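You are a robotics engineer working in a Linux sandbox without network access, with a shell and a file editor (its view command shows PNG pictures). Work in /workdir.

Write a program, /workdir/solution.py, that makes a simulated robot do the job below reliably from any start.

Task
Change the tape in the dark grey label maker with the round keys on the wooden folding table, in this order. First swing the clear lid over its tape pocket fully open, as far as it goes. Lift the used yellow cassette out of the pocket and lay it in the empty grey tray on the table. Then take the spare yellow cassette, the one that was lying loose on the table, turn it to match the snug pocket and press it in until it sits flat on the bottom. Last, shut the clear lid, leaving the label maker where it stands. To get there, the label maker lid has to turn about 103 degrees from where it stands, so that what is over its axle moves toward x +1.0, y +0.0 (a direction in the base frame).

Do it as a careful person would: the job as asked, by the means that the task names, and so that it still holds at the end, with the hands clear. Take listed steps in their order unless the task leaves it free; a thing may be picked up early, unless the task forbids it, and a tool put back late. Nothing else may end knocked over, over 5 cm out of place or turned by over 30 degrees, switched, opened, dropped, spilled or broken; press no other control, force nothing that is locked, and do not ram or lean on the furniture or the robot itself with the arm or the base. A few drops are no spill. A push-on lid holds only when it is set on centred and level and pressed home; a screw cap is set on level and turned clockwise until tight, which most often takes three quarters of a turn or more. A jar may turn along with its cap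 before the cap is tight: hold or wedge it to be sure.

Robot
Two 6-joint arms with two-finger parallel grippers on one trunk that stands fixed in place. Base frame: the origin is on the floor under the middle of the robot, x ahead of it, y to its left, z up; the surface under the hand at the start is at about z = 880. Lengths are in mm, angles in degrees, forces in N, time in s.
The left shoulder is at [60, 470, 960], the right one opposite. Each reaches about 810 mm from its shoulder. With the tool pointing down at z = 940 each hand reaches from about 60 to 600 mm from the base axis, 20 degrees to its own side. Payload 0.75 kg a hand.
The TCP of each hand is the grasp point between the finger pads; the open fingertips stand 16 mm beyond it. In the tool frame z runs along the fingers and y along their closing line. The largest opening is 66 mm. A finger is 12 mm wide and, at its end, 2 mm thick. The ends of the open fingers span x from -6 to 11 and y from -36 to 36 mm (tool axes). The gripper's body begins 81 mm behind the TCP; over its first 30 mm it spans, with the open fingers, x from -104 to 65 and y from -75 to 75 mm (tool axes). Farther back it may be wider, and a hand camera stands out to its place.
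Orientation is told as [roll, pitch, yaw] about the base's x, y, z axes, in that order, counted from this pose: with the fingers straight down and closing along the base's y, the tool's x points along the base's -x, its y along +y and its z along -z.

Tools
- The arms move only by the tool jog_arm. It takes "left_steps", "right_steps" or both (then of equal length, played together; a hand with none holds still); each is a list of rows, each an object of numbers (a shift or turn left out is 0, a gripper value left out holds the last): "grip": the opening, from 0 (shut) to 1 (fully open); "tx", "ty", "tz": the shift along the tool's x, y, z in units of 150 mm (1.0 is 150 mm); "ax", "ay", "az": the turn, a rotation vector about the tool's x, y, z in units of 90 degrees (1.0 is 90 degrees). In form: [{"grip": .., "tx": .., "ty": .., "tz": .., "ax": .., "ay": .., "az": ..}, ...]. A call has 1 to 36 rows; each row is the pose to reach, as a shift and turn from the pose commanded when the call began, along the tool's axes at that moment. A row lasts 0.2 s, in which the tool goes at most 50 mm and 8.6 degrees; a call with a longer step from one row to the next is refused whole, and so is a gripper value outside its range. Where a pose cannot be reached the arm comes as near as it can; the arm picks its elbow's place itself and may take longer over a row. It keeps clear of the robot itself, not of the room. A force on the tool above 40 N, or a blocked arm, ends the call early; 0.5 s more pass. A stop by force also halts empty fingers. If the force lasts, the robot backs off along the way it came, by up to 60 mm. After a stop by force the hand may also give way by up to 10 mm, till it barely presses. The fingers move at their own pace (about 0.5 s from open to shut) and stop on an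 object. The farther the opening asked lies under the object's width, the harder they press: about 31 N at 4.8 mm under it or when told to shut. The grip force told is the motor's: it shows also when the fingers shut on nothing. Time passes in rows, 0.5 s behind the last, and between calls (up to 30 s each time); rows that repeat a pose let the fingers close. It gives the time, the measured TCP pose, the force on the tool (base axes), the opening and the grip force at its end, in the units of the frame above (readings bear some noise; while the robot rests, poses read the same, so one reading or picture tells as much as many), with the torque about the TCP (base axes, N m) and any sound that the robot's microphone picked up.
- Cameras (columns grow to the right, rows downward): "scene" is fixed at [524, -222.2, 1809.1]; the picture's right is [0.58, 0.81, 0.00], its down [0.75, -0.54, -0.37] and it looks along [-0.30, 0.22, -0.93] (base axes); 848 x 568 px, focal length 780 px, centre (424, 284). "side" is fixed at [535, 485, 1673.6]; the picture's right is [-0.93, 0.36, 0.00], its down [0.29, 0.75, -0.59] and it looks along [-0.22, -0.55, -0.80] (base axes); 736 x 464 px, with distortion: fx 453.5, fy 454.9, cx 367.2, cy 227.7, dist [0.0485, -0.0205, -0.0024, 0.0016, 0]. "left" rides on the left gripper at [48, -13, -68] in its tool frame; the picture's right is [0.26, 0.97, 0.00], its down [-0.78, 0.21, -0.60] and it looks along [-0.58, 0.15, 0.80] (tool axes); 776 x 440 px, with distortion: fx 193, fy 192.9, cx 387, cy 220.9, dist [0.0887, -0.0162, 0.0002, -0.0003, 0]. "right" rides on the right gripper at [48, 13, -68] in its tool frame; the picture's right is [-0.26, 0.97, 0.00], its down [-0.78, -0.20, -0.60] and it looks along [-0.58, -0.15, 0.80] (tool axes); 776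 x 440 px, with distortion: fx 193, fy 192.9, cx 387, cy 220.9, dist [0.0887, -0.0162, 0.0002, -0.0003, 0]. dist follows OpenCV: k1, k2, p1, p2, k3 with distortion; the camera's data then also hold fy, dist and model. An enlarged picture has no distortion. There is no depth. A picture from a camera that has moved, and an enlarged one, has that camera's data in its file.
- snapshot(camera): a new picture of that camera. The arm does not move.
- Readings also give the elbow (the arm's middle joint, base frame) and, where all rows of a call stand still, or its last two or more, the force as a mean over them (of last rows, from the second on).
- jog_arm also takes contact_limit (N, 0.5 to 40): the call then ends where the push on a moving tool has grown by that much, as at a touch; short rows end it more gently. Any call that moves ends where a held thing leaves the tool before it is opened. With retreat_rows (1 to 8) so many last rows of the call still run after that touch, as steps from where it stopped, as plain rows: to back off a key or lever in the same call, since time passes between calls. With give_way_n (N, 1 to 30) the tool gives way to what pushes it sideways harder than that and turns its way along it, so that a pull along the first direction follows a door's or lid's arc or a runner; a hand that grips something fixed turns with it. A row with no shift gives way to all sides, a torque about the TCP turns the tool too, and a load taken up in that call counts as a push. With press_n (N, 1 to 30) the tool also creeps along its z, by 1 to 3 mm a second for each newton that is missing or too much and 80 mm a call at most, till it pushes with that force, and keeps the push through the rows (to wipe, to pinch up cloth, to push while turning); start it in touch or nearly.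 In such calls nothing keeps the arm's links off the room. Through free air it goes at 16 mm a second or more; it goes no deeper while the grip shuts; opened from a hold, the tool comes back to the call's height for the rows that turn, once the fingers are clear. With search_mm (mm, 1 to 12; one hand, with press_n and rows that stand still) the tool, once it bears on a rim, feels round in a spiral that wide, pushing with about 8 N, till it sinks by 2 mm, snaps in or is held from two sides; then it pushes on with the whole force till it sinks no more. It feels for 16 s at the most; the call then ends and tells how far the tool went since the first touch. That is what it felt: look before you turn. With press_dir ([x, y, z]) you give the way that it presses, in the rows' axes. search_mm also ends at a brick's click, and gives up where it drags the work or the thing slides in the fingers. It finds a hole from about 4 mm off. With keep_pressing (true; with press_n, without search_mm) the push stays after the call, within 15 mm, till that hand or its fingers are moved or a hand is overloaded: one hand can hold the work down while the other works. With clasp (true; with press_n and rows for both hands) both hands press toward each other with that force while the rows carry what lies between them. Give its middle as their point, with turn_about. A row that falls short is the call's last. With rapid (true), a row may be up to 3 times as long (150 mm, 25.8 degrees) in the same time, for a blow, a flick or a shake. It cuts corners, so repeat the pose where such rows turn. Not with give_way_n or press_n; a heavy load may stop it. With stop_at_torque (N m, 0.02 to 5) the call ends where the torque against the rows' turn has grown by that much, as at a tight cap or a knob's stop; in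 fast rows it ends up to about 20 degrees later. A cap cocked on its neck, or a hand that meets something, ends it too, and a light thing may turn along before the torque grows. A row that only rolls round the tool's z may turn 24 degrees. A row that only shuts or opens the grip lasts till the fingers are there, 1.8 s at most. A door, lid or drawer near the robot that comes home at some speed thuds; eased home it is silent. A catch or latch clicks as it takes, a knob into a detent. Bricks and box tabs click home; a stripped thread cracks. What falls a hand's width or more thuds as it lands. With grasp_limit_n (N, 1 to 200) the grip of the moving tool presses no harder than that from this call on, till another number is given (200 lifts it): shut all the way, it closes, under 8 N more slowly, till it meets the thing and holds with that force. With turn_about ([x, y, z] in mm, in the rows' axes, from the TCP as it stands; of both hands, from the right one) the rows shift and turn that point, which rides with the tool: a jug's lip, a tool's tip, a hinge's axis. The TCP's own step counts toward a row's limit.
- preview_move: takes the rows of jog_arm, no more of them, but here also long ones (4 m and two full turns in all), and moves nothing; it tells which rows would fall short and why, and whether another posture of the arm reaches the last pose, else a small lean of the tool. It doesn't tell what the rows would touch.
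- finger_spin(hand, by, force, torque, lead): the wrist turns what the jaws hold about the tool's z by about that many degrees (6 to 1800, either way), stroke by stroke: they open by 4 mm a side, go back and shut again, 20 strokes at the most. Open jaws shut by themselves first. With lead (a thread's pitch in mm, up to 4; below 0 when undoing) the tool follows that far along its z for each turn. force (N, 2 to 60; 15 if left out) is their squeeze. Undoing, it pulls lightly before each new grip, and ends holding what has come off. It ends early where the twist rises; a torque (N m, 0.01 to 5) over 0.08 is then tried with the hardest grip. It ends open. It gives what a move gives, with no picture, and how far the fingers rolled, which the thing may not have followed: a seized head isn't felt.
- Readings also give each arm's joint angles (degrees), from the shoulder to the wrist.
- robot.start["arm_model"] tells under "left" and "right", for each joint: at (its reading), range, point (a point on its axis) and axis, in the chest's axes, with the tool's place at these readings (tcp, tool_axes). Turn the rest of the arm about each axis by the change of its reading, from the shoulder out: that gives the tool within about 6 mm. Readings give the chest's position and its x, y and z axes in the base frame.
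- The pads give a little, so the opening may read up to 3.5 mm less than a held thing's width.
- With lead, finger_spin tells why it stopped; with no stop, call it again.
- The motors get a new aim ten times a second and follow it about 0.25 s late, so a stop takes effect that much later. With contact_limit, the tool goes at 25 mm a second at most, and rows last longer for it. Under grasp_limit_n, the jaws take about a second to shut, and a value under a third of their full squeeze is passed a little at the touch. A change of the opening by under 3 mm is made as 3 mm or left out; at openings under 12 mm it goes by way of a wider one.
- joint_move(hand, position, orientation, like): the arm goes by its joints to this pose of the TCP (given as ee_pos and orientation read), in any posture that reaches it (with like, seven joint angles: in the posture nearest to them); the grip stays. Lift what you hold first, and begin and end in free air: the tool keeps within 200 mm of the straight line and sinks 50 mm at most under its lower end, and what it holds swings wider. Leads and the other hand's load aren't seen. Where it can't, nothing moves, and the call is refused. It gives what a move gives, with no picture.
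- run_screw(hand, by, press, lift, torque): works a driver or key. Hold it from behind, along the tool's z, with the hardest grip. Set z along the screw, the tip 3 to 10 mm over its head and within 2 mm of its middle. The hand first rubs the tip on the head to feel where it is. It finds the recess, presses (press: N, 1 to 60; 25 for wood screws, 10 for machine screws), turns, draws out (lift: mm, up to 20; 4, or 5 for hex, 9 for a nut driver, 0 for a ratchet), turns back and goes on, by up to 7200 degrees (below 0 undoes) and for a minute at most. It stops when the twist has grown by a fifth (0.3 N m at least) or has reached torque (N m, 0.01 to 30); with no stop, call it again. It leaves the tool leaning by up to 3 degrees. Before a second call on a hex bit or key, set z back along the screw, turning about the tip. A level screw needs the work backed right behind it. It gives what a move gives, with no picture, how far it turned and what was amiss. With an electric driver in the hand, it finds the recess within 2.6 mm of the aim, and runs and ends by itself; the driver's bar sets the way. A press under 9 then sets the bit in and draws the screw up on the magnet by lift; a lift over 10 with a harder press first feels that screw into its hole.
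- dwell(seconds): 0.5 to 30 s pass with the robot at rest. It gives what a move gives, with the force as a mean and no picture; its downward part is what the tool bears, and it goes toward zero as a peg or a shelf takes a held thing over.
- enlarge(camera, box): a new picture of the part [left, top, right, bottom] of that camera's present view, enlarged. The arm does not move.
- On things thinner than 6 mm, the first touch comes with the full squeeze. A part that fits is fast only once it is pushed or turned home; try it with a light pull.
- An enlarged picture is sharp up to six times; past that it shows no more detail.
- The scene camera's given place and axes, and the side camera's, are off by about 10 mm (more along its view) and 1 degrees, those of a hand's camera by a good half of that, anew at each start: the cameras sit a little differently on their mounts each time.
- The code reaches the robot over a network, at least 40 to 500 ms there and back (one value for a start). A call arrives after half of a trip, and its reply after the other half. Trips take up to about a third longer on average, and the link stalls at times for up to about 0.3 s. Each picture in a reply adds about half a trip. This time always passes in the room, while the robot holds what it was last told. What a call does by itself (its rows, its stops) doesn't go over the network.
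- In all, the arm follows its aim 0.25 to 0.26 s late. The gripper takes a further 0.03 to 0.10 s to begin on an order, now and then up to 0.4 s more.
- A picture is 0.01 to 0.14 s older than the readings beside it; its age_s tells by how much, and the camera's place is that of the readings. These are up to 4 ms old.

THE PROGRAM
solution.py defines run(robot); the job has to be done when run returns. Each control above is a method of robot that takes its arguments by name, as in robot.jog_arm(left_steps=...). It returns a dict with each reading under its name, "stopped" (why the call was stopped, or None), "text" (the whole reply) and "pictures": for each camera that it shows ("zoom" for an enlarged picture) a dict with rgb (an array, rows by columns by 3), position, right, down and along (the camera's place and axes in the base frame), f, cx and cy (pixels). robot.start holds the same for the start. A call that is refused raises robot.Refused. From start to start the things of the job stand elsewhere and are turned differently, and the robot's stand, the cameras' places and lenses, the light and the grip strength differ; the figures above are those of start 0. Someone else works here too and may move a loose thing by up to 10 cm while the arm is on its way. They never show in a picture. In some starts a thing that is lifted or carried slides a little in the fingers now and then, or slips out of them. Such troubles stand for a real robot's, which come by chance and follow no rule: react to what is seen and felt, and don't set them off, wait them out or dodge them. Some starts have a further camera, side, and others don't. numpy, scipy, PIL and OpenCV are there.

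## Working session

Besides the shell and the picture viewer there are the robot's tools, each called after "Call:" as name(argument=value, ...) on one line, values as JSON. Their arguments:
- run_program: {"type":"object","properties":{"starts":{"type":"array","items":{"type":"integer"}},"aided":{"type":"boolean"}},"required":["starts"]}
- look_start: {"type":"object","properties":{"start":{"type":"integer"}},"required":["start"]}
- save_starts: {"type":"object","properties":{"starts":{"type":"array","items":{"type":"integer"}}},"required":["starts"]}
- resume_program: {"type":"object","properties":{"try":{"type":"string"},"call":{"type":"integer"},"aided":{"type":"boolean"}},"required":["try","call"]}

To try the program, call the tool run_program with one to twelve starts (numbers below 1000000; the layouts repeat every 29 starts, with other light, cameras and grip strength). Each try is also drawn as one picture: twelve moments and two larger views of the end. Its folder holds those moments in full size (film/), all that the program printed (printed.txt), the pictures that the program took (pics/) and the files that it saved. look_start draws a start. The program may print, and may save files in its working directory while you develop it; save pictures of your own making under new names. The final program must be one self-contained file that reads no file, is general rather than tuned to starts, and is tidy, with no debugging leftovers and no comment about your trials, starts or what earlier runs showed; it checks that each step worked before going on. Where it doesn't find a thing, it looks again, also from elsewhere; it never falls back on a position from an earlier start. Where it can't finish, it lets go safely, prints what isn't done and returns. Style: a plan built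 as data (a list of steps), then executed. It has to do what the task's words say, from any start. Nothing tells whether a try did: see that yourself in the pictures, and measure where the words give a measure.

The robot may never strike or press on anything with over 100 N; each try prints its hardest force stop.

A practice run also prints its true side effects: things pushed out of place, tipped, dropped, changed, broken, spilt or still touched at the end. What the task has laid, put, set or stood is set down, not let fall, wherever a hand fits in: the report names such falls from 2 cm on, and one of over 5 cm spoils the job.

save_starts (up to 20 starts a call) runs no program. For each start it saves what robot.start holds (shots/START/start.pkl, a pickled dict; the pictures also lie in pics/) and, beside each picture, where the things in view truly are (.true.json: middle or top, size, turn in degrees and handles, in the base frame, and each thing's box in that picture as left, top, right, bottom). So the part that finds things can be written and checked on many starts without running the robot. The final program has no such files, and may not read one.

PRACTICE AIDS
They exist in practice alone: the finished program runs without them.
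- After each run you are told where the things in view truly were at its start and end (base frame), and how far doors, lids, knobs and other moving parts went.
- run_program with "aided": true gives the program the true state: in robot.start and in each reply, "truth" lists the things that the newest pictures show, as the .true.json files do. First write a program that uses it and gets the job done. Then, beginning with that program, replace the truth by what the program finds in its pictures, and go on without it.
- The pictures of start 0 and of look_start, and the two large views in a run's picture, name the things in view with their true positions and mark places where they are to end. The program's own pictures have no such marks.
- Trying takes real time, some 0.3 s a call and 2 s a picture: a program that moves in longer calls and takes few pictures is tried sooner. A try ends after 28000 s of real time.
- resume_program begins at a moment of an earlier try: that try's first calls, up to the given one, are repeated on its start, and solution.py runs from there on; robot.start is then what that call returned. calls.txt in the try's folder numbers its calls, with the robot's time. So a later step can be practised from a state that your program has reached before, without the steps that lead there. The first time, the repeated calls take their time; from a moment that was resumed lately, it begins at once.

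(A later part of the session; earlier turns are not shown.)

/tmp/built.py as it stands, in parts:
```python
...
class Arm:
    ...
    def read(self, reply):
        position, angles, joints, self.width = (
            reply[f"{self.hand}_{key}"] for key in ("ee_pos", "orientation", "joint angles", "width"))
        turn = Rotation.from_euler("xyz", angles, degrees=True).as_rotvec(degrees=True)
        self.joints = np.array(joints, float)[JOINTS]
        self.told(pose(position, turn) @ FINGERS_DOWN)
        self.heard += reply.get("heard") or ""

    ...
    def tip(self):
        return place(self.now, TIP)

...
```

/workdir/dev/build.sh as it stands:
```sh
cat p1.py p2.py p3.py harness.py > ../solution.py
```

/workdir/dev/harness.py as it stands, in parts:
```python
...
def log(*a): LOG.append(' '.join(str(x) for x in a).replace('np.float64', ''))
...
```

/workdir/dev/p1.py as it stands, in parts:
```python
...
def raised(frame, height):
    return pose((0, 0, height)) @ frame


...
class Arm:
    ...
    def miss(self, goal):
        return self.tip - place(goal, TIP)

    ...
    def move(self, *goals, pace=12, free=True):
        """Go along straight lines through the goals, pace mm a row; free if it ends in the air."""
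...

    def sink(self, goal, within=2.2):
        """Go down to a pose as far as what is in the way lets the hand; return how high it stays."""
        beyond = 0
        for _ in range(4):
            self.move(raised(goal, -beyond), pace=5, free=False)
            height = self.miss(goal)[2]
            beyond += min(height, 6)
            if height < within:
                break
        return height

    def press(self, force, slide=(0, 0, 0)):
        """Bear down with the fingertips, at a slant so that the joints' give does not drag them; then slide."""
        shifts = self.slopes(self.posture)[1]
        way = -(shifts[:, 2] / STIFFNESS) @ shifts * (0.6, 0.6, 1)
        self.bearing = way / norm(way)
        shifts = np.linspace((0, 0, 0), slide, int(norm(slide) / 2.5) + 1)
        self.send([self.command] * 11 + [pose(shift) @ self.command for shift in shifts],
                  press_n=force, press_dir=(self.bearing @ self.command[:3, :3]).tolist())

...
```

Call:
run_program(starts=[13528,3586], aided=true)

```text
start 13528: the program ran to its end; ended at 395 s after 263 calls; force stops 2, the hardest at 40 N; side effects: none; picture: runs/030_start13528/film.png
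truly, at the start (base frame, mm): label maker lid middle [458.0, 50.0, 925.0], turned to -0.0 degrees (shut 0.0, open 105.0); label tape cassette middle [460.0, 50.0, 905.0], turned -90.0 degrees; odds and ends tray middle [319.0, -227.0, 895.0], turned -177.0 degrees; spare tape cassette middle [308.0, 240.0, 889.0], turned 114.0 degrees; label maker tape bay top [460.0, 50.0, 896.0], turned -90.0 degrees; label maker power key middle [322.0, 85.0, 923.0], slid to -0.0 (shut 0.0, open 4.0); label maker socks key middle [357.0, 90.0, 923.0], slid to -0.0 (shut 0.0, open 4.0); label maker print key middle [322.0, 15.0, 923.0], slid to -0.0 (shut 0.0, open 4.0); label maker towels key middle [357.0, 50.0, 923.0], slid to -0.0 (shut 0.0, open 4.0); label maker sheets key middle [357.0, 10.0, 923.0], slid to -0.0 (shut 0.0, open 4.0); label maker middle [400.0, 10.0, 900.0], turned -90.0 degrees; stain brush middle [520.0, 240.0, 897.0], turned -80.0 degrees; label maker cord middle [610.0, 62.0, 890.0]; sponge middle [520.0, 370.0, 896.0]; yellow dishcloth middle [343.0, -452.0, 881.0], its own corners [[249.0, -358.0, 881.0], [236.0, -526.0, 881.0], [432.0, -542.0, 883.0], [446.0, -375.0, 881.0]], 100% lying open; kitchen scale tare button middle [514.0, -385.0, 899.0], slid to -0.0 (shut 0.0, open 2.0)
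truly, at the end (base frame, mm): label maker lid middle [461.0, 55.0, 925.0], turned to -0.0 degrees (shut 0.0, open 105.0); label tape cassette middle [334.0, -219.0, 893.0], turned -89.0 degrees; odds and ends tray middle [327.0, -216.0, 895.0], turned -179.0 degrees; spare tape cassette middle [464.0, 56.0, 905.0], turned 88.0 degrees; label maker tape bay top [463.0, 55.0, 896.0], turned -91.0 degrees; label maker power key middle [326.0, 93.0, 923.0], slid to -0.0 (shut 0.0, open 4.0); label maker socks key middle [361.0, 97.0, 923.0], slid to -0.0 (shut 0.0, open 4.0); yellow dishcloth middle [343.0, -452.0, 881.0], its own corners [[249.0, -358.0, 881.0], [236.0, -526.0, 881.0], [432.0, -542.0, 883.0], [446.0, -375.0, 881.0]], 100% lying open; label maker towels key middle [360.0, 58.0, 923.0], slid to -0.0 (shut 0.0, open 4.0); label maker print key middle [325.0, 23.0, 923.0], slid to -0.0 (shut 0.0, open 4.0); label maker sheets key middle [359.0, 18.0, 923.0], slid to -0.0 (shut 0.0, open 4.0); label maker middle [402.0, 17.0, 900.0], turned -91.0 degrees; stain brush middle [520.0, 240.0, 897.0], turned -80.0 degrees; kitchen scale tare button middle [514.0, -385.0, 899.0], slid to -0.0 (shut 0.0, open 2.0); sponge middle [520.0, 370.0, 896.0]; stain kit drawer middle [447.0, 260.0, 750.0], slid to 0.0 (shut 0.0, open 336.0)
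truly, parts that move: label maker lid turns from 0 (shut) to 105 (open) degrees: -0 at the start, -0 to 105 on the way, -0 at the end; label maker power key slides from 0 (shut) to 4 (open) mm: -0 at the start, -0 to -0 on the way, -0 at the end; label maker socks key slides from 0 (shut) to 4 (open) mm: -0 at the start, -0 to -0 on the way, -0 at the end; label maker print key slides from 0 (shut) to 4 (open) mm: -0 at the start, -0 to -0 on the way, -0 at the end; label maker towels key slides from 0 (shut) to 4 (open) mm: -0 at the start, -0 to -0 on the way, -0 at the end; label maker sheets key slides from 0 (shut) to 4 (open) mm: -0 at the start, -0 to -0 on the way, -0 at the end; kitchen scale tare button slides from 0 (shut) to 2 (open) mm: -0 at the start, -0 to -0 on the way, -0 at the end; stain kit drawer slides from 0 (shut) to 336 (open) mm: 0 at the start, 0 to 0 on the way, 0 at the end
lay the used cassette in the tray: the right arm was stopped: stopped in row 3 (right hand): the force on the tool passed its limit at 40 N (the readings are from after the stop); the commanded pose is now the measured one
lay the used cassette in the tray: not done yet
lay the used cassette in the tray: the right arm was stopped: stopped in row 3 (right hand): the force on the tool passed its limit at 40 N (the readings are from after the stop); the commanded pose is now the measured one
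lay the used cassette in the tray: not done yet
The tape is changed and the lid is shut.

start 3586: the program ran to its end; ended at 281 s after 181 calls; force stops 0; side effects: none; picture: runs/030_start3586/film.png
truly, at the start (base frame, mm): label maker lid middle [458.0, 50.0, 925.0], turned to -0.0 degrees (shut 0.0, open 105.0); label tape cassette middle [460.0, 50.0, 905.0], turned -90.0 degrees; odds and ends tray middle [312.0, -247.0, 895.0], turned 90.0 degrees; spare tape cassette middle [401.0, 238.0, 889.0], turned 101.0 degrees; label maker tape bay top [460.0, 50.0, 896.0], turned -90.0 degrees; label maker power key middle [322.0, 85.0, 923.0], slid to -0.0 (shut 0.0, open 4.0); label maker socks key middle [357.0, 90.0, 923.0], slid to -0.0 (shut 0.0, open 4.0); label maker print key middle [322.0, 15.0, 923.0], slid to -0.0 (shut 0.0, open 4.0); label maker sheets key middle [357.0, 10.0, 923.0], slid to -0.0 (shut 0.0, open 4.0); label maker towels key middle [357.0, 50.0, 923.0], slid to -0.0 (shut 0.0, open 4.0); label maker middle [400.0, 10.0, 900.0], turned -90.0 degrees; stain brush middle [520.0, 240.0, 897.0], turned -80.0 degrees; sponge middle [520.0, 370.0, 896.0]; label maker cord middle [610.0, 62.0, 890.0]; label maker plug middle [640.0, 175.0, 894.0], turned 0.0 degrees; brass door key middle [635.0, 245.0, 881.0], turned -70.0 degrees
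truly, at the end (base frame, mm): label maker lid middle [459.0, 49.0, 925.0], turned to -0.0 degrees (shut 0.0, open 105.0); label tape cassette middle [315.0, -247.0, 893.0], turned -90.0 degrees; odds and ends tray middle [317.0, -246.0, 895.0], turned 91.0 degrees; spare tape cassette middle [463.0, 47.0, 905.0], turned 89.0 degrees; label maker tape bay top [462.0, 49.0, 896.0], turned -91.0 degrees; label maker power key middle [324.0, 86.0, 923.0], slid to -0.0 (shut 0.0, open 4.0); label maker socks key middle [359.0, 90.0, 923.0], slid to -0.0 (shut 0.0, open 4.0); yellow dishcloth middle [343.0, -452.0, 881.0], its own corners [[249.0, -358.0, 881.0], [236.0, -526.0, 881.0], [432.0, -542.0, 883.0], [446.0, -375.0, 881.0]], 100% lying open; label maker towels key middle [359.0, 50.0, 923.0], slid to -0.0 (shut 0.0, open 4.0); label maker print key middle [323.0, 16.0, 923.0], slid to -0.0 (shut 0.0, open 4.0); label maker sheets key middle [358.0, 10.0, 923.0], slid to -0.0 (shut 0.0, open 4.0); label maker middle [401.0, 10.0, 900.0], turned -91.0 degrees; stain brush middle [520.0, 240.0, 897.0], turned -80.0 degrees; kitchen scale tare button middle [514.0, -385.0, 899.0], slid to -0.0 (shut 0.0, open 2.0); sponge middle [520.0, 370.0, 896.0]; stain kit drawer middle [447.0, 260.0, 750.0], slid to 0.0 (shut 0.0, open 336.0)
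truly, parts that move: label maker lid turns from 0 (shut) to 105 (open) degrees: -0 at the start, -0 to 105 on the way, -0 at the end; label maker power key slides from 0 (shut) to 4 (open) mm: -0 at the start, -0 to -0 on the way, -0 at the end; label maker socks key slides from 0 (shut) to 4 (open) mm: -0 at the start, -0 to -0 on the way, -0 at the end; label maker print key slides from 0 (shut) to 4 (open) mm: -0 at the start, -0 to -0 on the way, -0 at the end; label maker sheets key slides from 0 (shut) to 4 (open) mm: -0 at the start, -0 to -0 on the way, -0 at the end; label maker towels key slides from 0 (shut) to 4 (open) mm: -0 at the start, -0 to -0 on the way, -0 at the end; kitchen scale tare button slides from 0 (shut) to 2 (open) mm: -0 at the start, -0 to -0 on the way, -0 at the end; stain kit drawer slides from 0 (shut) to 336 (open) mm: 0 at the start, 0 to 0 on the way, 0 at the end
The tape is changed and the lid is shut.
```

```bash
cd /workdir/dev && grep -n "plan\|!!\|==" ../runs/030_start13528/log.txt | cut -c1-150 | head -30; awk '/== lay the used/{f=1} f' ../runs/030_start13528/log.txt | sed 's/lid 105 //; s/S\[[^]]*\] [-0-9]* t[0-9]* //' | cut -c1-165 | sed -n 30,85p
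```

```text
1:== find the label maker, the tray and the spare cassette
18:== swing the lid fully open
57:== lay the used cassette in the tray
62:  plan left cost 0.2 head 0 lean 31 spin 0 maker [-50. -30.  40.] 0
89:  plan right cost 1.5 head 90 lean 31 spin 0 tray [0. 0. 4.] 90
111:111 !! move Failed('the right arm was stopped: stopped in row 3 (right hand): the force on the tool passed its limit at 40 N (the readings are fro
132:  plan right cost 1.4 head 90 lean 31 spin 0 tray [0. 0. 4.] 90
156:155 !! move Failed('the right arm was stopped: stopped in row 3 (right hand): the force on the tool passed its limit at 40 N (the readings are fro
178:  plan right cost 1.5 head 90 lean 31 spin 0 tray [0. 0. 4.] 90
208:== put the spare cassette in the pocket
211:  plan left cost 1.1 head 0 lean 27 spin 0 maker [ 0.  0. 16.] 0
234:== press the spare cassette flat
250:== shut the lid
266:== see that the used cassette still lies in the tray
87 swing_to l [-296.5  217.2  205.8] e[ 2.5 -3.6 -3.5] w66.0 F[  4. -12.   6.]  
88   obs scene tray OK 0.70,0.70,0.70,0.70,0.70,0.70,0.70 [ 325.4 -228.9  881.1] -87.5 t0.1 
89   obs scene used OK 0.98 [418.1  16.9 921.3] 0.1 t0.1 
  plan right cost 1.5 head 90 lean 31 spin 0 tray [0. 0. 4.] 90
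90 grip r [-297.2 -319.2  205.2]  w59.8 F[ 1.  3. -2.]  
91 swing_to r [-71.5 -95.  157.2] e[-2.6 -2.3 -7.8] w59.8 F[-12. -12.  -4.]  
92   obs right maker OK 0.60,0.60,0.60,0.60,0.23,0.22,0.17 [466.7  46.9 880.9] -0.4 t0.1 
93   obs right used OK 0.97 [416.8  15.7 920.8] -0.2 t0.1 
94 move r [-50.6 -32.7  76.7] e[-0.5  0.1 -0.3] w59.8 F[-13. -16.  -2.]  
95   obs right maker OK 0.57,0.57,0.57,0.57,0.18,0.25,0.15 [466.6  46.6 880.7] -0.5 t0.1 
96   obs right used OK 0.96 [416.6  15.2 920.9] -0.1 t0.1 
97 move r [-50.1 -31.2  64.5] e[-0.3  0.5  0.5] w59.8 F[1. 2. 5.]  
98 move r [-49.6 -31.2  45.4] e[0.1 0.6 0.4] w59.8 F[1. 2. 6.]  
99 grip r [-49.6 -31.7  44.1]  w43.0 F[5. 4. 8.]  
100 move r [-50.7 -32.8  81.9] e[-0.9 -1.1  4.9] w43.0 F[ 1.  2. -9.]  | bay [461,50,896] -91 t0 U[411,17,967] -90 t1 T[319,-227,895]
101   obs right used OK 0.47 [415.9  14.5 959.5] 0.4 t0.3 hold [ 0.  -1.  -1.2] [ 0.2 -0.6 -0.2]
102 move r [-142.9 -282.9   45.3] e[-0.7  0.4 -0.3] w43.0 F[ 9.  6. -3.]  | bay [461,50,896] -91 t0 U[316,-234,929] -88 t0 T[319,-227,895]
103   obs right tray OK 0.70,0.70,0.70,0.70,0.70 [ 330.  -229.3  878.4] -87.0 t0.1 
104   obs right used OK 0.87 [ 319.  -239.2  921.8] 2.5 t0.7 hold [-0.  -1.4 -1. ] [ 0.  -0.2 -0. ]
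105 move r [-133.4 -276.3   38.8] e[2.1 0.3 2.9] w43.0 F[-9. -6.  1.]  | bay [461,50,896] -91 t0 U[329,-225,920] -87 t0 T[319,-227,895]
106 move r [-135.  -275.9   36.5] e[0.5 0.7 0.6] w43.0 F[ 2. -0.  6.]  | bay [461,50,896] -91 t0 U[327,-224,918] -87 t0 T[319,-227,895]
107   obs right used OK 0.88 [ 330.7 -229.1  911.1] 3.1 t0.4 hold [ 0.  -1.4 -1.1] [ 0.1 -0.2 -0.1]
108 move r [-134.1 -274.6   11.5] e[1.4 2.  6.2] w43.0 F[ 1. -2. 16.]  | bay [461,50,896] -91 t0 U[327,-224,893] -88 t0 T[319,-227,895]
109 move r [-132.6 -272.7   11.3] e[ 2.9  4.  12. ] w43.0 F[-2. -4. 23.]  | bay [461,50,896] -91 t0 U[329,-222,893] -88 t0 T[319,-227,895]
110 move r [-131.4 -270.9   11.4] e[ 4.2  5.7 18. ] w43.1 F[-3. -6. 31.]  | bay [461,50,896] -91 t0 U[330,-220,893] -88 t0 T[320,-226,895]
111 !! move Failed('the right arm was stopped: stopped in row 3 (right hand): the force on the tool passed its limit at 40 N (the readings are from after the stop); 
112 grip r [-129.8 -268.8   11.9]  w43.1 F[1. 2. 2.]  | bay [461,50,896] -91 t0 U[332,-218,894] -89 t1 T[322,-223,895]
113 move r [-52.2 -32.3  66.6] e[-0.7 -1.1  1.7] w43.1 F[-15. -16.  -4.]  | bay [461,50,896] -91 t0 U[409,21,947] -90 t3 T[321,-224,895]
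114   obs right used OK 0.54 [416.1  13.4 941.9] 0.1 t1.5 hold [ 0.1 -1.3 -1.9] [ 0.7 -1.6 -0. ]
115 move r [-51.2 -31.   77.2] e[0.3 0.2 6.1] w43.1 F[18. 19.  1.]  | bay [461,50,896] -91 t0 U[410,22,958] -90 t2 T[321,-224,895]
116 move r [-51.3 -32.3  69.6] e[ 0.1 -1.1 -1.5] w43.1 F[2. 1. 6.]  | bay [461,50,896] -91 t0 U[409,20,950] -90 t2 T[321,-224,895]
117   obs right used OK 0.48 [416.7  13.1 944.7] -0.3 t0.6 hold [ 0.1 -1.2 -1.9] [ 0.9 -1.5  0.1]
118 move r [-51.2 -30.   48. ] e[0.2 1.1 7.4] w43.1 F[ 6.  5. 14.]  | bay [461,50,896] -90 t0 U[409,22,929] -90 t0 T[321,-224,895]
119 move r [-50.3 -28.6  48.2] e[ 1.2  2.5 13.6] w43.1 F[ 8.  5. 18.]  | bay [462,52,896] -91 t0 U[410,24,929] -90 t0 T[321,-224,895]
120 move r [-49.8 -27.7  48.2] e[ 1.7  3.4 19.6] w43.1 F[ 6.  4. 20.]  | bay [462,52,896] -91 t0 U[411,24,929] -91 t1 T[321,-224,895]
121 move r [-48.7 -26.4  48.3] e[ 2.8  4.7 25.7] w43.1 F[ 5.  4. 25.]  | bay [463,54,896] -91 t0 U[412,25,930] -91 t1 T[321,-224,895]
122 grip r [-48.  -27.1  49.2]  w60.0 F[-6. -5. -2.]  | bay [462,53,896] -91 t0 U[410,25,929] -91 t0 T[321,-224,895]
123 move r [-54.4 -33.7  78.7] e[-2.9 -2.6  5.6] w60.0 F[ 2.  3. -9.]  
124 move r [-64.6 -64.  122.3] e[ -3.9 -10.7 -12.6] w60.0 F[14. 16.  0.]  
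125 swing_to r [-294.4 -313.8  205.5] e[ 1.1  3.6 -4.2] w60.0 F[4. 9. 5.]  
126   obs scene tray OK 0.70,0.70,0.70,0.70,0.70,0.70,0.70 [ 331.5 -227.5  878.4] -87.6 t0.1 
127   obs scene used OK 1.00 [417.9  19.7 918.2] -1.3 t0.1 
128   obs scene tray OK 0.69,0.69,0.69,0.69,0.69,0.69,0.69 [ 330.  -230.2  878. ] -87.7 t0.1 
129   obs scene used OK 1.00 [417.9  19.8 918.1] -1.3 t0.1 
130   obs scene tray OK 0.71 [ 329.9 -230.2  878. ] -87.7 t0.1 
131   obs scene used OK 1.00 [417.9  19.8 918. ] -1.3 t0.1 
  plan right cost 1.4 head 90 lean 31 spin 0 tray [0. 0. 4.] 90
132 swing_to r [-72.7 -88.  156.8] e[-3.1 -2.6 -8. ] w60.0 F[-13. -13.  -4.]  
133   obs right used OK 0.97 [417.2  18.4 916.9] -1.7 t0.1 
134 move r [-47.3 -23.2  80.8] e[4.1 3.  3.9] w60.0 F[-14. -16.  -1.]  
135   obs right used OK 0.96 [416.8  18.2 916.8] -2.0 t0.1 
136 move r [-45.4 -24.3  65.6] e[5.8 0.7 1.8] w60.0 F[6. 6. 6.]  
137 move r [-54.3 -25.8  62.3] e[-3.2 -0.6 -1.5] w60.0 F[12. 12.  2.]  
138 move r [-51.7 -24.5  61.4] e[-0.5  0.6 -2.5] w60.0 F[ 1.  2. -2.]  
139 move r [-52.8 -24.6  61.8] e[-1.6  0.5 -2.1] w60.0 F[ 9. 10. -2.]  
140 move r [-50.8 -26.4  60.9] e[ 0.3 -1.3 -3. ] w60.0 F[ 7.  8. -2.]  
```

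```bash
cd /workdir/dev; cat > sinks.py <<'E'
import glob,re,sys,collections
rows=[]
for f in sorted(glob.glob('../runs/0[123]*/log.txt')):
    if int(f.split('/')[2][:3])<14: continue
    L=open(f).read().split('\n'); on=False
    for i,l in enumerate(L):
        if l.startswith('=='): on='cassette' in l and 'find' not in l and 'press' not in l
        if on and re.match(r'\d+ grip',l):
            j=i-1; seq=[]
            while re.match(r'\d+ move',L[j]):
                v=re.findall(r'\[([^\]]*)\]',L[j]); tip=[float(x) for x in v[0].split()]; e=[float(x) for x in v[1].split()]; F=[float(x) for x in v[2].split()]
                seq.insert(0,(tip[2],e[2],F[2])); j-=1
            if not seq: continue
            kind='down' if 'hold' in L[j] else 'pick'
            if kind=='pick':
                goals=[z-e for z,e,_ in seq]; k=[n for n in range(1,len(seq)) if goals[n]<goals[n-1]-10]
                if not k: continue
                seq=seq[k[0]:]
            rows.append((kind,f.split('/')[2],seq))
for kind in ('pick','down'):
    R=[r for r in rows if r[0]==kind]
    print(kind,len(R),collections.Counter(len(r[2]) for r in R))
    for _,f,s in R:
        if len(s)>1: print('  ',f,'first e',s[0][1],'dz',[round(b[0]-a[0],1) for a,b in zip(s,s[1:])],'F',[x[2] for x in s])
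E
python sinks.py | cut -c1-130 | head -120
```

```text
pick 158 Counter({1: 146, 2: 10, 4: 1, 3: 1})
   014_start6 first e 3.9 dz [-3.7] F [5.0, 5.0]
   014_start6 first e 2.7 dz [-3.6] F [5.0, 6.0]
   014_start6 first e 2.3 dz [-2.9] F [4.0, 4.0]
   015_start29 first e 2.9 dz [-3.7] F [6.0, 5.0]
   015_start47 first e 3.2 dz [-4.8] F [6.0, 3.0]
   018_start64 first e 16.8 dz [0.2, -0.1, -17.3] F [21.0, 22.0, 26.0, 21.0]
   018_start74 first e 13.8 dz [0.1, -17.7] F [13.0, 18.0, 15.0]
   020_start24 first e 2.3 dz [-2.9] F [5.0, 7.0]
   024_start29 first e 3.2 dz [-4.3] F [7.0, 7.0]
   024_start29 first e 2.8 dz [-3.0] F [5.0, 6.0]
   027_start29 first e 3.5 dz [-4.1] F [7.0, 6.0]
   028_start10 first e 3.5 dz [-4.6] F [7.0, 6.0]
down 135 Counter({1: 95, 4: 30, 3: 4, 2: 4, 5: 1, 8: 1})
   014_start10 first e 3.7 dz [-0.4, -0.6, -0.4] F [14.0, 18.0, 21.0, 23.0]
   014_start10 first e 3.2 dz [-0.4, 0.0, -0.1] F [8.0, 12.0, 11.0, 15.0]
   014_start16 first e 2.8 dz [-0.4, -0.3] F [6.0, 11.0, 13.0]
   014_start16 first e 3.0 dz [-0.3, -0.2, -0.2] F [8.0, 13.0, 16.0, 22.0]
   014_start16 first e 4.1 dz [-0.5, 0.0, -0.1] F [5.0, 9.0, 12.0, 15.0]
   014_start18 first e 3.0 dz [0.0, -1.0] F [10.0, 12.0, 14.0]
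   014_start18 first e 2.8 dz [-0.1, -0.2, -0.1] F [12.0, 16.0, 20.0, 24.0]
   014_start18 first e 3.0 dz [-0.3, -0.3, 0.0] F [12.0, 13.0, 18.0, 18.0]
   014_start2 first e 3.0 dz [0.1, 0.4, -0.5] F [6.0, 9.0, 12.0, 13.0]
   014_start2 first e 2.5 dz [0.0, 0.1, 0.0] F [14.0, 15.0, 18.0, 19.0]
   014_start3 first e 3.7 dz [-0.4, -0.2, -0.2] F [11.0, 13.0, 14.0, 17.0]
   014_start6 first e 2.7 dz [-0.5] F [8.0, 11.0]
   014_start6 first e 3.5 dz [0.2, -0.7, -0.4] F [6.0, 11.0, 14.0, 16.0]
   014_start6 first e 2.8 dz [-0.2, 0.0, -0.1] F [7.0, 7.0, 9.0, 13.0]
   014_start6 first e 3.5 dz [0.0, 0.4, -1.2] F [5.0, 10.0, 12.0, 14.0]
   014_start6 first e 3.5 dz [0.1, 0.0, -1.2] F [7.0, 8.0, 12.0, 12.0]
   015_start29 first e 3.3 dz [-0.3, 0.1, 0.0] F [10.0, 14.0, 15.0, 17.0]
   015_start29 first e 3.2 dz [0.1, -0.1, -0.4] F [8.0, 11.0, 11.0, 14.0]
   015_start29 first e 2.6 dz [0.3, -0.1, -0.3] F [6.0, 9.0, 12.0, 15.0]
   015_start29 first e 20.9 dz [-7.9, -3.0, -0.3, 16.8] F [19.0, 17.0, 20.0, 21.0, -10.0]
   015_start29 first e 2.2 dz [0.1, -0.4] F [11.0, 13.0, 15.0]
   015_start29 first e 3.2 dz [0.1, -0.2, 0.0] F [7.0, 12.0, 14.0, 15.0]
   015_start33 first e 4.0 dz [-0.8, 0.0, -0.1] F [10.0, 13.0, 15.0, 17.0]
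   015_start35 first e 2.7 dz [0.1, 0.0, 0.0] F [13.0, 14.0, 16.0, 17.0]
   015_start38 first e 3.1 dz [-0.3, -0.4, -0.1] F [15.0, 20.0, 25.0, 29.0]
   015_start38 first e 3.8 dz [-0.2, -0.3, -0.1] F [9.0, 12.0, 14.0, 18.0]
   015_start45 first e 2.9 dz [0.1, -0.3, -0.3] F [9.0, 14.0, 17.0, 20.0]
   015_start45 first e 4.1 dz [0.2, -0.9, 0.0] F [4.0, 6.0, 11.0, 15.0]
   015_start47 first e 2.5 dz [0.0, 0.0, -0.2] F [6.0, 7.0, 12.0, 14.0]
   015_start47 first e 3.0 dz [0.1, -0.2, -0.2] F [16.0, 19.0, 27.0, 32.0]
   017_start12 first e 12.0 dz [-5.8, -3.1] F [6.0, 5.0, 8.0]
   020_start22 first e 4.7 dz [-0.6] F [11.0, 18.0]
   024_start29 first e 13.4 dz [0.1, 0.1, 0.2] F [20.0, 24.0, 24.0, 29.0]
   024_start29 first e 10.7 dz [0.1, -0.4, -0.2, 1.6, -1.5, -0.1, -0.1] F [18.0, 20.0, 24.0, 26.0, -4.0, 18.0, 24.0, 26.0]
   026_start9 first e 4.8 dz [-0.8] F [11.0, 14.0]
   028_start10 first e 4.7 dz [-0.4] F [9.0, 17.0]
   028_start15 first e 6.0 dz [-0.3, 0.0, 0.0] F [15.0, 22.0, 30.0, 37.0]
   028_start29 first e 6.1 dz [-1.0, -0.1, -1.8] F [13.0, 23.0, 29.0, 34.0]
   030_start13528 first e 7.4 dz [0.2, 0.0, 0.1] F [14.0, 18.0, 20.0, 25.0]
   030_start13528 first e 9.0 dz [-0.2, 0.2, 0.1] F [13.0, 18.0, 22.0, 24.0]
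```

```bash
cd /workdir/dev && for s in 64 74; do n=$(grep -nE "move.*e\[[^]]* (16\.8|13\.8)\]" ../runs/018_start$s/log.txt | head -1 | cut -d: -f1); sed -n "$((n-12)),$((n+5))p" ../runs/018_start$s/log.txt | sed 's/lid 105 //' | cut -c1-160; echo; done; awk '/== lay the used/{f=1} f' ../runs/030_start3586/log.txt | grep -B3 -A8 "obs right tray" | sed 's/lid 105 //; s/S\[[^]]*\] [-0-9]* t[0-9]* //' | cut -c1-150 | head -20
```

```text
87 grip r [-328.1 -321.2  204.4]  w65.9 F[ 2. -1. -0.]  
88 swing_to r [-241.1  -83.4  117.3] e[-0.8 -4.3 -7.1] w65.9 F[ -3. -16.  -4.]  
89   obs right maker OK 0.72 [503.3  44.8 880.6] -0.9 t0.1 
90   obs right used OK 1.00 [307.4  -1.8 880.8] -1.2 t0.1 
91 move r [-198.3  -49.6   36.5] e[-2.   0.8 -0. ] w65.9 F[ -7. -17.  -1.]  
92   obs right maker OK 0.69,0.69,0.35,0.69,0.36,0.68,0.37 [503.7  45.1 880.6] -1.0 t0.1 
93   obs right used OK 1.00 [307.5  -2.2 880.8] -0.9 t0.1 
94 move r [-193.8  -48.7   26.5] e[1.6 1.7 2.5] w65.9 F[1. 3. 5.]  
95 move r [-194.2  -51.4   23.3] e[ 1.1 -1.  -0.7] w65.9 F[1. 2. 4.]  
96 move r [-196.1  -50.9   22.8] e[-0.7 -0.5 -1.2] w65.9 F[ 0. -1.  1.]  
97 move r [-196.9  -52.1   22.3] e[-1.6 -1.7 -1.7] w65.9 F[ -4. -10.  -2.]  
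98 move r [-194.7  -48.6   26.2] e[0.7 1.8 2.2] w65.9 F[-4. -9.  0.]  
99 move r [-192.3  -45.5   21.3] e[ 3.1  4.9 16.8] w65.9 F[ 1. 10. 21.]  | bay [510,50,896] -91 t0 U[315,3,889] -90 t0 S[481,174,889] 154 t0
100 move r [-191.8  -44.5   21.5] e[ 3.7  5.9 23. ] w65.9 F[-2.  3. 22.]  | bay [510,50,896] -91 t0 U[316,4,889] -90 t0 S[481,174,889] 154 t0
101 move r [-190.5  -43.2   21.4] e[ 5.   7.1 28.9] w65.9 F[-3.  3. 26.]  | bay [510,50,896] -91 t0 U[317,5,889] -90 t0 S[481,174,889] 154 t0
102 move r [-192.   -45.3    4.1] e[ 3.4  5.  17.6] w65.9 F[ 0.  7. 21.]  | bay [510,50,896] -91 t0 U[318,7,889] -90 t0 S[481,174,889] 154 t0
103 grip r [-191.7  -48.     3.8]  w59.2 F[-2.  2. 23.]  | bay [510,50,896] -91 t0 U[318,4,889] -91 t0 S[481,174,889] 154 t0
104 move r [-195.6  -54.    34.3] e[-0.2 -3.6 -2.2] w59.2 F[ -0.  -0. -10.]  | bay [510,50,896] -91 t0 U[315,-1,919] -91 t2 S[481,174,889] 154 t0

63 grip r [-336.  -275.5  204.5]  w66.0 F[ 1. -1. -2.]  
64 swing_to r [-65.4 -25.  132.2] e[-3.5 -1.3 -9.6] w66.0 F[-14. -21.  -7.]  
65   obs right maker OK 0.73 [509.    1.  880.6] -0.6 t0.2 
66   obs right used OK 1.00 [508.5   1.5 896.6] -0.5 t0.2 
67 move r [-3.3  0.6 50.1] e[-1.2  0.6 -3.9] w66.0 F[-14. -19.  -2.]  
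68   obs right maker OK 0.70 [508.    0.1 881. ] -0.5 t0.2 
69   obs right used OK 1.00 [507.3   0.  897. ] 0.1 t0.2 
70 move r [-0.3  1.1 53.7] e[ 0.5  0.9 13.7] w66.0 F[12. 18. -1.]  
71 move r [-0.9 -2.  39.2] e[-0.2 -2.1 -0.8] w66.0 F[2. 5. 7.]  
72 move r [-2.6 -2.5 31.5] e[-1.9 -2.6 -8.5] w66.0 F[-18. -26.  -4.]  
73 move r [-0.1  3.6 48.1] e[0.7 3.4 8.1] w66.0 F[ 4.  7. -5.]  
74 move r [ 0.1  4.5 48.7] e[0.9 4.3 8.7] w66.0 F[12. 18.  3.]  
75 move r [ 1.3  3.2 35.8] e[ 2.1  3.1 13.8] w66.0 F[ 2.  6. 13.]  | bay [510,-1,896] -91 t0 U[511,-1,905] -90 t0 S[357,153,889] 148 t0
76 move r [ 1.9  3.3 35.9] e[ 2.6  3.2 19.9] w66.0 F[ 4.  9. 18.]  
77 move r [ 1.2  1.8 18.2] e[1.9 1.7 8.2] w66.0 F[ 7. 15. 15.]  | bay [510,-1,896] -90 t0 U[512,1,905] -90 t0 S[357,153,889] 148 t0
78 grip r [ 1.8  1.5 18.3]  w59.0 F[ 5. 11. 13.]  | bay [511,0,896] -90 t0 U[513,1,905] -90 t0 S[357,153,889] 148 t0
79 move r [-1.6 -1.8 48.7] e[-0.9 -2.  -5.3] w59.0 F[-14. -21.  -4.]  | bay [511,0,896] -90 t0 U[509,-2,935] -90 t2 S[357,153,889] 148 t0
80   obs right used OK 0.46 [506.7  -2.  926.6] 0.0 t1.9 hold [-1.3  0.1 -3.2] [-0.2 -1.1  0.1]

107 move r [-49.1 -28.2  80.7] e[0.2 0.9 3.7] w43.0 F[-0. -0. -9.]  | bay [462,49,896] -91 t0 U[412,21,966] -91 t1 T[312,-247,895]
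108   obs right used OK 0.54 [404.9  24.5 958.8] -0.2 t0.2 hold [ 0.  -1.1 -2.1] [ 0.3 -0.1 -0.1]
109 move r [-149.1 -302.7   44.7] e[-0.1 -0.7 -0.3] w43.0 F[13.  7. -2.]  | bay [462,49,896] -91 t0 U[308,-252,930] -90 t0 T[312,-247,895]
110   obs right tray OK 1.00 [ 306.1 -243.9  880.7] 1.0 t0.2 
111   obs right used OK 0.91 [ 301.6 -249.5  921.5] 0.4 t0.3 hold [-0.  -1.1 -2.3] [0.2 0.3 0. ]
112 move r [-144.5 -297.9   38.1] e[1.  0.  3.5] w43.0 F[-10.  -6.   0.]  | bay [462,49,896] -91 t0 U[313,-248,924] -90 t1 T[312,-247,895]
113 move r [-146.7 -298.7   35.5] e[-1.3 -0.7  0.8] w43.0 F[0. 2. 6.]  | bay [462,49,896] -91 t0 U[310,-248,921] -90 t0 T[312,-247,895]
114   obs right used OK 1.00 [ 304.9 -245.4  913. ] 1.3 t0.3 hold [ 0.  -1.  -2.4] [ 0.2  0.4 -0.1]
115 move r [-144.5 -296.8    6.8] e[0.9 1.2 2.7] w43.0 F[ 0. -2. 14.]  | bay [462,49,896] -91 t0 U[312,-247,893] -90 t0 T[313,-246,895]
116 grip r [-144.6 -297.     7. ]  w59.9 F[-4. -1. -2.]  | bay [462,49,896] -91 t0 U[315,-247,893] -90 t0 T[317,-246,895]
117 move r [-145.2 -298.    35.4] e[ 0.2 -0.1 -1.2] w59.9 F[ -0.   2. -11.]  
118 move r [-163.7 -343.7  134.5] e[-0.3 -2.  -0.6] w59.9 F[  1.   2. -10.]  
```

```bash
cd /workdir/dev && python - <<'E'
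s=open('p1.py').read()
a=s.index('    def sink(self'); b=s.index('    def press(self')
s=s[:a]+'''    def sink(self, goal, within=2.2):
        """Go down to a pose, or till something bears the hand; return how high it stays."""
        height = np.inf
        for beyond in range(0, 15, 3):
            self.move(raised(goal, -beyond), pace=5, free=False)
            before, height = height, self.miss(goal)[2]
            if height < within or before - height < 1.2:
                break
        return height

'''+s[b:]
open('p1.py','w').write(s)
E
sh build.sh
```

```text
(no output)
```

Call:
run_program(starts=[13528,74,15], aided=true)

```text
start 13528: the program ran to its end; ended at 264 s after 175 calls; force stops 0; side effects: none; picture: runs/031_start13528/film.png
truly, at the start (base frame, mm): label maker lid middle [458.0, 50.0, 925.0], turned to -0.0 degrees (shut 0.0, open 105.0); label tape cassette middle [460.0, 50.0, 905.0], turned -90.0 degrees; odds and ends tray middle [319.0, -227.0, 895.0], turned -177.0 degrees; spare tape cassette middle [308.0, 240.0, 889.0], turned 114.0 degrees; label maker tape bay top [460.0, 50.0, 896.0], turned -90.0 degrees; label maker power key middle [322.0, 85.0, 923.0], slid to -0.0 (shut 0.0, open 4.0); label maker socks key middle [357.0, 90.0, 923.0], slid to -0.0 (shut 0.0, open 4.0); label maker print key middle [322.0, 15.0, 923.0], slid to -0.0 (shut 0.0, open 4.0); label maker towels key middle [357.0, 50.0, 923.0], slid to -0.0 (shut 0.0, open 4.0); label maker sheets key middle [357.0, 10.0, 923.0], slid to -0.0 (shut 0.0, open 4.0); label maker middle [400.0, 10.0, 900.0], turned -90.0 degrees; stain brush middle [520.0, 240.0, 897.0], turned -80.0 degrees; label maker cord middle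 [610.0, 62.0, 890.0]; sponge middle [520.0, 370.0, 896.0]; yellow dishcloth middle [343.0, -452.0, 881.0], its own corners [[249.0, -358.0, 881.0], [236.0, -526.0, 881.0], [432.0, -542.0, 883.0], [446.0, -375.0, 881.0]], 100% lying open; kitchen scale tare button middle [514.0, -385.0, 899.0], slid to -0.0 (shut 0.0, open 2.0)
truly, at the end (base frame, mm): label maker lid middle [458.0, 50.0, 925.0], turned to -0.0 degrees (shut 0.0, open 105.0); label tape cassette middle [328.0, -224.0, 893.0], turned -88.0 degrees; odds and ends tray middle [321.0, -225.0, 895.0], turned -178.0 degrees; spare tape cassette middle [461.0, 49.0, 905.0], turned 89.0 degrees; label maker tape bay top [461.0, 50.0, 896.0], turned -90.0 degrees; label maker power key middle [323.0, 86.0, 923.0], slid to -0.0 (shut 0.0, open 4.0); label maker socks key middle [358.0, 91.0, 923.0], slid to -0.0 (shut 0.0, open 4.0); yellow dishcloth middle [343.0, -452.0, 881.0], its own corners [[249.0, -358.0, 881.0], [236.0, -526.0, 881.0], [432.0, -542.0, 883.0], [446.0, -375.0, 881.0]], 100% lying open; label maker towels key middle [358.0, 51.0, 923.0], slid to -0.0 (shut 0.0, open 4.0); label maker print key middle [322.0, 16.0, 923.0], slid to -0.0 (shut 0.0, open 4.0); label maker sheets key middle [357.0, 11.0, 923.0], slid to -0.0 (shut 0.0, open 4.0); label maker middle [400.0, 11.0, 900.0], turned -90.0 degrees; stain brush middle [520.0, 240.0, 897.0], turned -80.0 degrees; kitchen scale tare button middle [514.0, -385.0, 899.0], slid to -0.0 (shut 0.0, open 2.0); sponge middle [520.0, 370.0, 896.0]
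truly, parts that move: label maker lid turns from 0 (shut) to 105 (open) degrees: -0 at the start, -0 to 105 on the way, -0 at the end; label maker power key slides from 0 (shut) to 4 (open) mm: -0 at the start, -0 to -0 on the way, -0 at the end; label maker socks key slides from 0 (shut) to 4 (open) mm: -0 at the start, -0 to -0 on the way, -0 at the end; label maker print key slides from 0 (shut) to 4 (open) mm: -0 at the start, -0 to -0 on the way, -0 at the end; label maker towels key slides from 0 (shut) to 4 (open) mm: -0 at the start, -0 to -0 on the way, -0 at the end; label maker sheets key slides from 0 (shut) to 4 (open) mm: -0 at the start, -0 to -0 on the way, -0 at the end; kitchen scale tare button slides from 0 (shut) to 2 (open) mm: -0 at the start, -0 to -0 on the way, -0 at the end
The tape is changed and the lid is shut.

start 74: the program ran to its end; ended at 210 s after 156 calls; force stops 0; side effects: none; picture: runs/031_start74/film.png
truly, at the start (base frame, mm): label maker lid middle [508.0, 0.0, 925.0], turned to -0.0 degrees (shut 0.0, open 105.0); label tape cassette middle [510.0, 0.0, 905.0], turned -90.0 degrees; odds and ends tray middle [414.0, -286.0, 895.0], turned -88.0 degrees; spare tape cassette middle [357.0, 153.0, 889.0], turned 148.0 degrees; label maker tape bay top [510.0, 0.0, 896.0], turned -90.0 degrees; label maker power key middle [372.0, 35.0, 923.0], slid to -0.0 (shut 0.0, open 4.0); label maker print key middle [372.0, -35.0, 923.0], slid to -0.0 (shut 0.0, open 4.0); label maker socks key middle [407.0, 40.0, 923.0], slid to -0.0 (shut 0.0, open 4.0); label maker sheets key middle [407.0, -40.0, 923.0], slid to -0.0 (shut 0.0, open 4.0); label maker towels key middle [407.0, 0.0, 923.0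], slid to -0.0 (shut 0.0, open 4.0); label maker middle [450.0, -40.0, 900.0], turned -90.0 degrees; stain brush middle [570.0, 190.0, 897.0], turned -80.0 degrees; sponge middle [570.0, 320.0, 896.0]
truly, at the end (base frame, mm): label maker lid middle [508.0, -1.0, 925.0], turned to -0.0 degrees (shut 0.0, open 105.0); label tape cassette middle [414.0, -284.0, 893.0], turned -118.0 degrees; odds and ends tray middle [414.0, -286.0, 895.0], turned -88.0 degrees; spare tape cassette middle [510.0, 0.0, 905.0], turned 89.0 degrees; label maker tape bay top [511.0, -1.0, 896.0], turned -91.0 degrees; label maker power key middle [373.0, 36.0, 923.0], slid to -0.0 (shut 0.0, open 4.0); label maker print key middle [372.0, -34.0, 923.0], slid to -0.0 (shut 0.0, open 4.0); label maker socks key middle [408.0, 40.0, 923.0], slid to -0.0 (shut 0.0, open 4.0); label maker sheets key middle [407.0, -40.0, 923.0], slid to -0.0 (shut 0.0, open 4.0); yellow dishcloth middle [393.0, -502.0, 881.0], its own corners [[299.0, -408.0, 881.0], [286.0, -576.0, 881.0], [482.0, -592.0, 883.0], [496.0, -425.0, 881.0]], 100% lying open; label maker towels key middle [408.0, 0.0, 923.0], slid to -0.0 (shut 0.0, open 4.0); label maker middle [450.0, -40.0, 900.0], turned -91.0 degrees
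truly, parts that move: label maker lid turns from 0 (shut) to 105 (open) degrees: -0 at the start, -0 to 105 on the way, -0 at the end; label maker power key slides from 0 (shut) to 4 (open) mm: -0 at the start, -0 to -0 on the way, -0 at the end; label maker print key slides from 0 (shut) to 4 (open) mm: -0 at the start, -0 to -0 on the way, -0 at the end; label maker socks key slides from 0 (shut) to 4 (open) mm: -0 at the start, -0 to -0 on the way, -0 at the end; label maker sheets key slides from 0 (shut) to 4 (open) mm: -0 at the start, -0 to -0 on the way, -0 at the end; label maker towels key slides from 0 (shut) to 4 (open) mm: -0 at the start, -0 to -0 on the way, -0 at the end; kitchen scale tare button slides from 0 (shut) to 2 (open) mm: -0 at the start, -0 to -0 on the way, -0 at the end; clothes peg leg turns from 0 (shut) to 22 (open) degrees: -0 at the start, -0 to -0 on the way, -0 at the end
The tape is changed and the lid is shut.

start 15: the program ran to its end; ended at 290 s after 184 calls; force stops 0; side effects: none; picture: runs/031_start15/film.png
truly, at the start (base frame, mm): label maker lid middle [458.0, 50.0, 925.0], turned to -0.0 degrees (shut 0.0, open 105.0); label tape cassette middle [460.0, 50.0, 905.0], turned -90.0 degrees; odds and ends tray middle [307.0, -191.0, 895.0], turned -173.0 degrees; spare tape cassette middle [378.0, 330.0, 889.0], turned -14.0 degrees; label maker tape bay top [460.0, 50.0, 896.0], turned -90.0 degrees; label maker power key middle [322.0, 85.0, 923.0], slid to -0.0 (shut 0.0, open 4.0); label maker print key middle [322.0, 15.0, 923.0], slid to -0.0 (shut 0.0, open 4.0); label maker socks key middle [357.0, 90.0, 923.0], slid to -0.0 (shut 0.0, open 4.0); label maker sheets key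 middle [357.0, 10.0, 923.0], slid to -0.0 (shut 0.0, open 4.0); label maker towels key middle [357.0, 50.0, 923.0], slid to -0.0 (shut 0.0, open 4.0); label maker middle [400.0, 10.0, 900.0], turned -90.0 degrees; stain brush middle [520.0, 240.0, 897.0], turned -80.0 degrees; sponge middle [520.0, 370.0, 896.0]; label maker cord middle [610.0, 62.0, 890.0]; label maker plug middle [640.0, 175.0, 894.0], turned 0.0 degrees; brass door key middle [635.0, 245.0, 881.0], turned -70.0 degrees
truly, at the end (base frame, mm): label maker lid middle [459.0, 49.0, 925.0], turned to -0.0 degrees (shut 0.0, open 105.0); label tape cassette middle [302.0, -193.0, 893.0], turned -83.0 degrees; odds and ends tray middle [302.0, -193.0, 895.0], turned -173.0 degrees; spare tape cassette middle [461.0, 50.0, 905.0], turned -91.0 degrees; label maker tape bay top [461.0, 49.0, 896.0], turned -91.0 degrees; label maker power key middle [324.0, 87.0, 923.0], slid to -0.0 (shut 0.0, open 4.0); label maker socks key middle [359.0, 91.0, 923.0], slid to -0.0 (shut 0.0, open 4.0); yellow dishcloth middle [343.0, -452.0, 881.0], its own corners [[249.0, -358.0, 881.0], [236.0, -526.0, 881.0], [432.0, -542.0, 883.0], [446.0, -375.0, 881.0]], 100% lying open; label maker towels key middle [358.0, 51.0, 923.0], slid to -0.0 (shut 0.0, open 4.0); label maker print key middle [322.0, 17.0, 923.0], slid to -0.0 (shut 0.0, open 4.0); label maker sheets key middle [357.0, 11.0, 923.0], slid to -0.0 (shut 0.0, open 4.0); label maker middle [400.0, 10.0, 900.0], turned -91.0 degrees; stain brush middle [520.0, 240.0, 897.0], turned -80.0 degrees; kitchen scale tare button middle [514.0, -385.0, 899.0], slid to -0.0 (shut 0.0, open 2.0); sponge middle [520.0, 370.0, 896.0]; stain kit drawer middle [447.0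, 260.0, 750.0], slid to 0.0 (shut 0.0, open 336.0)
truly, parts that move: label maker lid turns from 0 (shut) to 105 (open) degrees: -0 at the start, -0 to 105 on the way, -0 at the end; label maker power key slides from 0 (shut) to 4 (open) mm: -0 at the start, -0 to -0 on the way, -0 at the end; label maker print key slides from 0 (shut) to 4 (open) mm: -0 at the start, -0 to -0 on the way, -0 at the end; label maker socks key slides from 0 (shut) to 4 (open) mm: -0 at the start, -0 to -0 on the way, -0 at the end; label maker sheets key slides from 0 (shut) to 4 (open) mm: -0 at the start, -0 to -0 on the way, -0 at the end; label maker towels key slides from 0 (shut) to 4 (open) mm: -0 at the start, -0 to -0 on the way, -0 at the end; kitchen scale tare button slides from 0 (shut) to 2 (open) mm: -0 at the start, -0 to -0 on the way, -0 at the end; stain kit drawer slides from 0 (shut) to 336 (open) mm: 0 at the start, 0 to 0 on the way, 0 at the end
The tape is changed and the lid is shut.
```

```bash
cd /workdir/dev && for s in 13528 15; do awk '/== lay the used/{f=1} f' ../runs/031_start$s/log.txt | grep -A12 "obs right tray" | sed 's/lid 105 //; s/S\[[^]]*\] [-0-9]* t[0-9]* //; s/bay [^U]*//' | cut -c1-140 | head -14; grep "obs scene tray\|obs side tray" ../runs/031_start$s/log.txt | cut -c1-120 | head -5; echo; done
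```

```text
102   obs right tray OK 0.70 [ 329.5 -229.5  878.3] -87.1 t0.1 
103   obs right used OK 0.84 [ 319.2 -238.9  921. ] 2.1 t0.5 hold [-0.  -1.2 -1.8] [-0.  -0.  -0.1]
104 move r [-133.9 -276.5   37.9] e[1.  0.7 2.8] w43.0 F[-9. -7.  1.]  | U[327,-225,920] -87 t1 T[319,-227,895]
105 move r [-133.2 -276.2   37. ] e[1.7 0.9 1.9] w43.0 F[-10.  -4.  -1.]  | U[328,-225,919] -87 t1 T[319,-227,895]
106 move r [-135.6 -278.1   34.4] e[-0.7 -0.9 -0.6] w43.0 F[1. 1. 3.]  | U[325,-227,917] -87 t0 T[319,-227,895]
107   obs right used OK 0.87 [ 328.8 -231.4  909.5] 3.1 t0.1 hold [-0.  -1.2 -1.8] [ 0.1  0.1 -0.2]
108 move r [-132.8 -275.2   11. ] e[2.1 1.9 6.5] w43.0 F[-0. -4. 16.]  | U[328,-224,893] -87 t0 T[321,-225,895]
109 move r [-132.  -274.1   10.8] e[2.9 3.  9.3] w43.0 F[ 2. -5. 22.]  | U[329,-223,893] -88 t0 T[322,-224,895]
110 grip r [-131.9 -273.4   11.3]  w60.0 F[3. 2. 1.]  | U[329,-222,893] -88 t0 T[322,-224,895]
111 move r [-135.6 -276.9   36.3] e[-0.7  0.2 -0.7] w60.0 F[  1.   2. -10.]  | U[328,-224,893] -88 t0 T[321,-225,895]
112 move r [-152.2 -319.9  135.2] e[ 0.6 -0.   0.3] w60.0 F[ 3.  2. -8.]  
113 swing_to r [-293.9 -317.1  201. ] e[ 0.3  1.3 -8.6] w60.0 F[ 3.  3. -7.]  
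114   obs scene tray OK 0.71 [ 330.4 -228.8  878.2] -87.6 t0.2 
16   obs scene tray OK 0.66 [ 323.9 -225.6  879.9] -88.1 t0.0 
59   obs scene tray OK 0.70,0.70,0.70,0.70,0.70,0.70,0.70 [ 323.9 -228.5  880.3] -87.5 t0.0 
61   obs scene tray OK 0.71 [ 324.5 -228.5  880.1] -87.6 t0.1 
87   obs scene tray OK 0.70 [ 325.1 -229.   880.9] -87.5 t0.1 
114   obs scene tray OK 0.71 [ 330.4 -228.8  878.2] -87.6 t0.2 

110   obs right tray NO 0.69,0.69,0.69,0.30,0.69,0.69,0.69 [ 304.  -187.6  881.4] -83.0 t0.0 
110   obs right tray NO 0.68,0.69,0.69,0.26,0.45,0.68,0.51 [ 304.  -187.6  881.4] -83.0 t0.0 
111   obs scene tray OK 0.62,0.63,0.62,0.63,0.63,0.62,0.63 [ 304.  -188.6  881.4] -83.0 t0.0 
112   obs right used OK 0.80 [ 302.7 -191.5  924.1] 6.7 t0.5 hold [-0.1 -0.9 -0.8] [-0.3  0.   0.1]
113 move r [-145.7 -244.9   36.5] e[ 1.  -0.6  0.7] w43.1 F[ 2. -0.  6.]  | U[306,-194,919] -83 t1 T[307,-191,895]
114   obs right used OK 0.79 [ 304.8 -190.3  913.9] 7.1 t0.3 hold [ 0.  -0.8 -0.8] [-0.1 -0.3 -0.1]
115 move r [-145.9 -243.4   10.6] e[0.7 0.9 5.2] w43.1 F[ 3. -1. 14.]  | U[305,-192,893] -83 t0 T[307,-191,895]
116 move r [-144.9 -241.8   10.4] e[1.7 2.5 8. ] w43.1 F[ 4. -0. 18.]  | U[306,-191,893] -83 t0 T[307,-191,895]
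117 grip r [-143.7 -241.6    9.6]  w59.8 F[ 7.  1. 16.]  | U[303,-191,893] -83 t0 T[303,-191,895]
118 move r [-146.1 -244.6   37.8] e[ 0.5 -0.3 -0.1] w60.1 F[ -2.   0. -10.]  | U[302,-193,893] -83 t0 T[302,-193,895]
119 move r [-158.8 -289.   134.2] e[-0.1 -0.2 -0.6] w60.1 F[ -1.   1. -10.]  
120 swing_to r [-279.1 -327.9  200.4] e[-0.3  0.7 -9.1] w60.1 F[ 1.  0. -9.]  
121   obs scene tray OK 0.69,0.69,0.69,0.69,0.69,0.69,0.69 [ 299.1 -189.5  881.4] -83.1 t0.0 
122   obs scene used OK 0.65,0.63,0.37,0.53,0.30,0.00,0.31 [ 299.2 -189.4  885.4] 6.5 t0.0 
16   obs scene tray OK 0.70 [ 310.8 -187.9  880.7] -82.4 t0.0 
60   obs scene tray OK 0.69,0.69,0.69,0.69,0.69,0.69,0.69 [ 304.5 -186.   878.9] -82.7 t0.0 
62   obs scene tray OK 0.69,0.69,0.69,0.69,0.69,0.69,0.69 [ 304.4 -185.9  879. ] -82.6 t0.0 
91   obs scene tray OK 0.68,0.69,0.68,0.69,0.69,0.68,0.68 [ 305.7 -187.7  881.6] -82.8 t0.0 
111   obs scene tray OK 0.62,0.63,0.62,0.63,0.63,0.62,0.63 [ 304.  -188.6  881.4] -83.0 t0.0 
```

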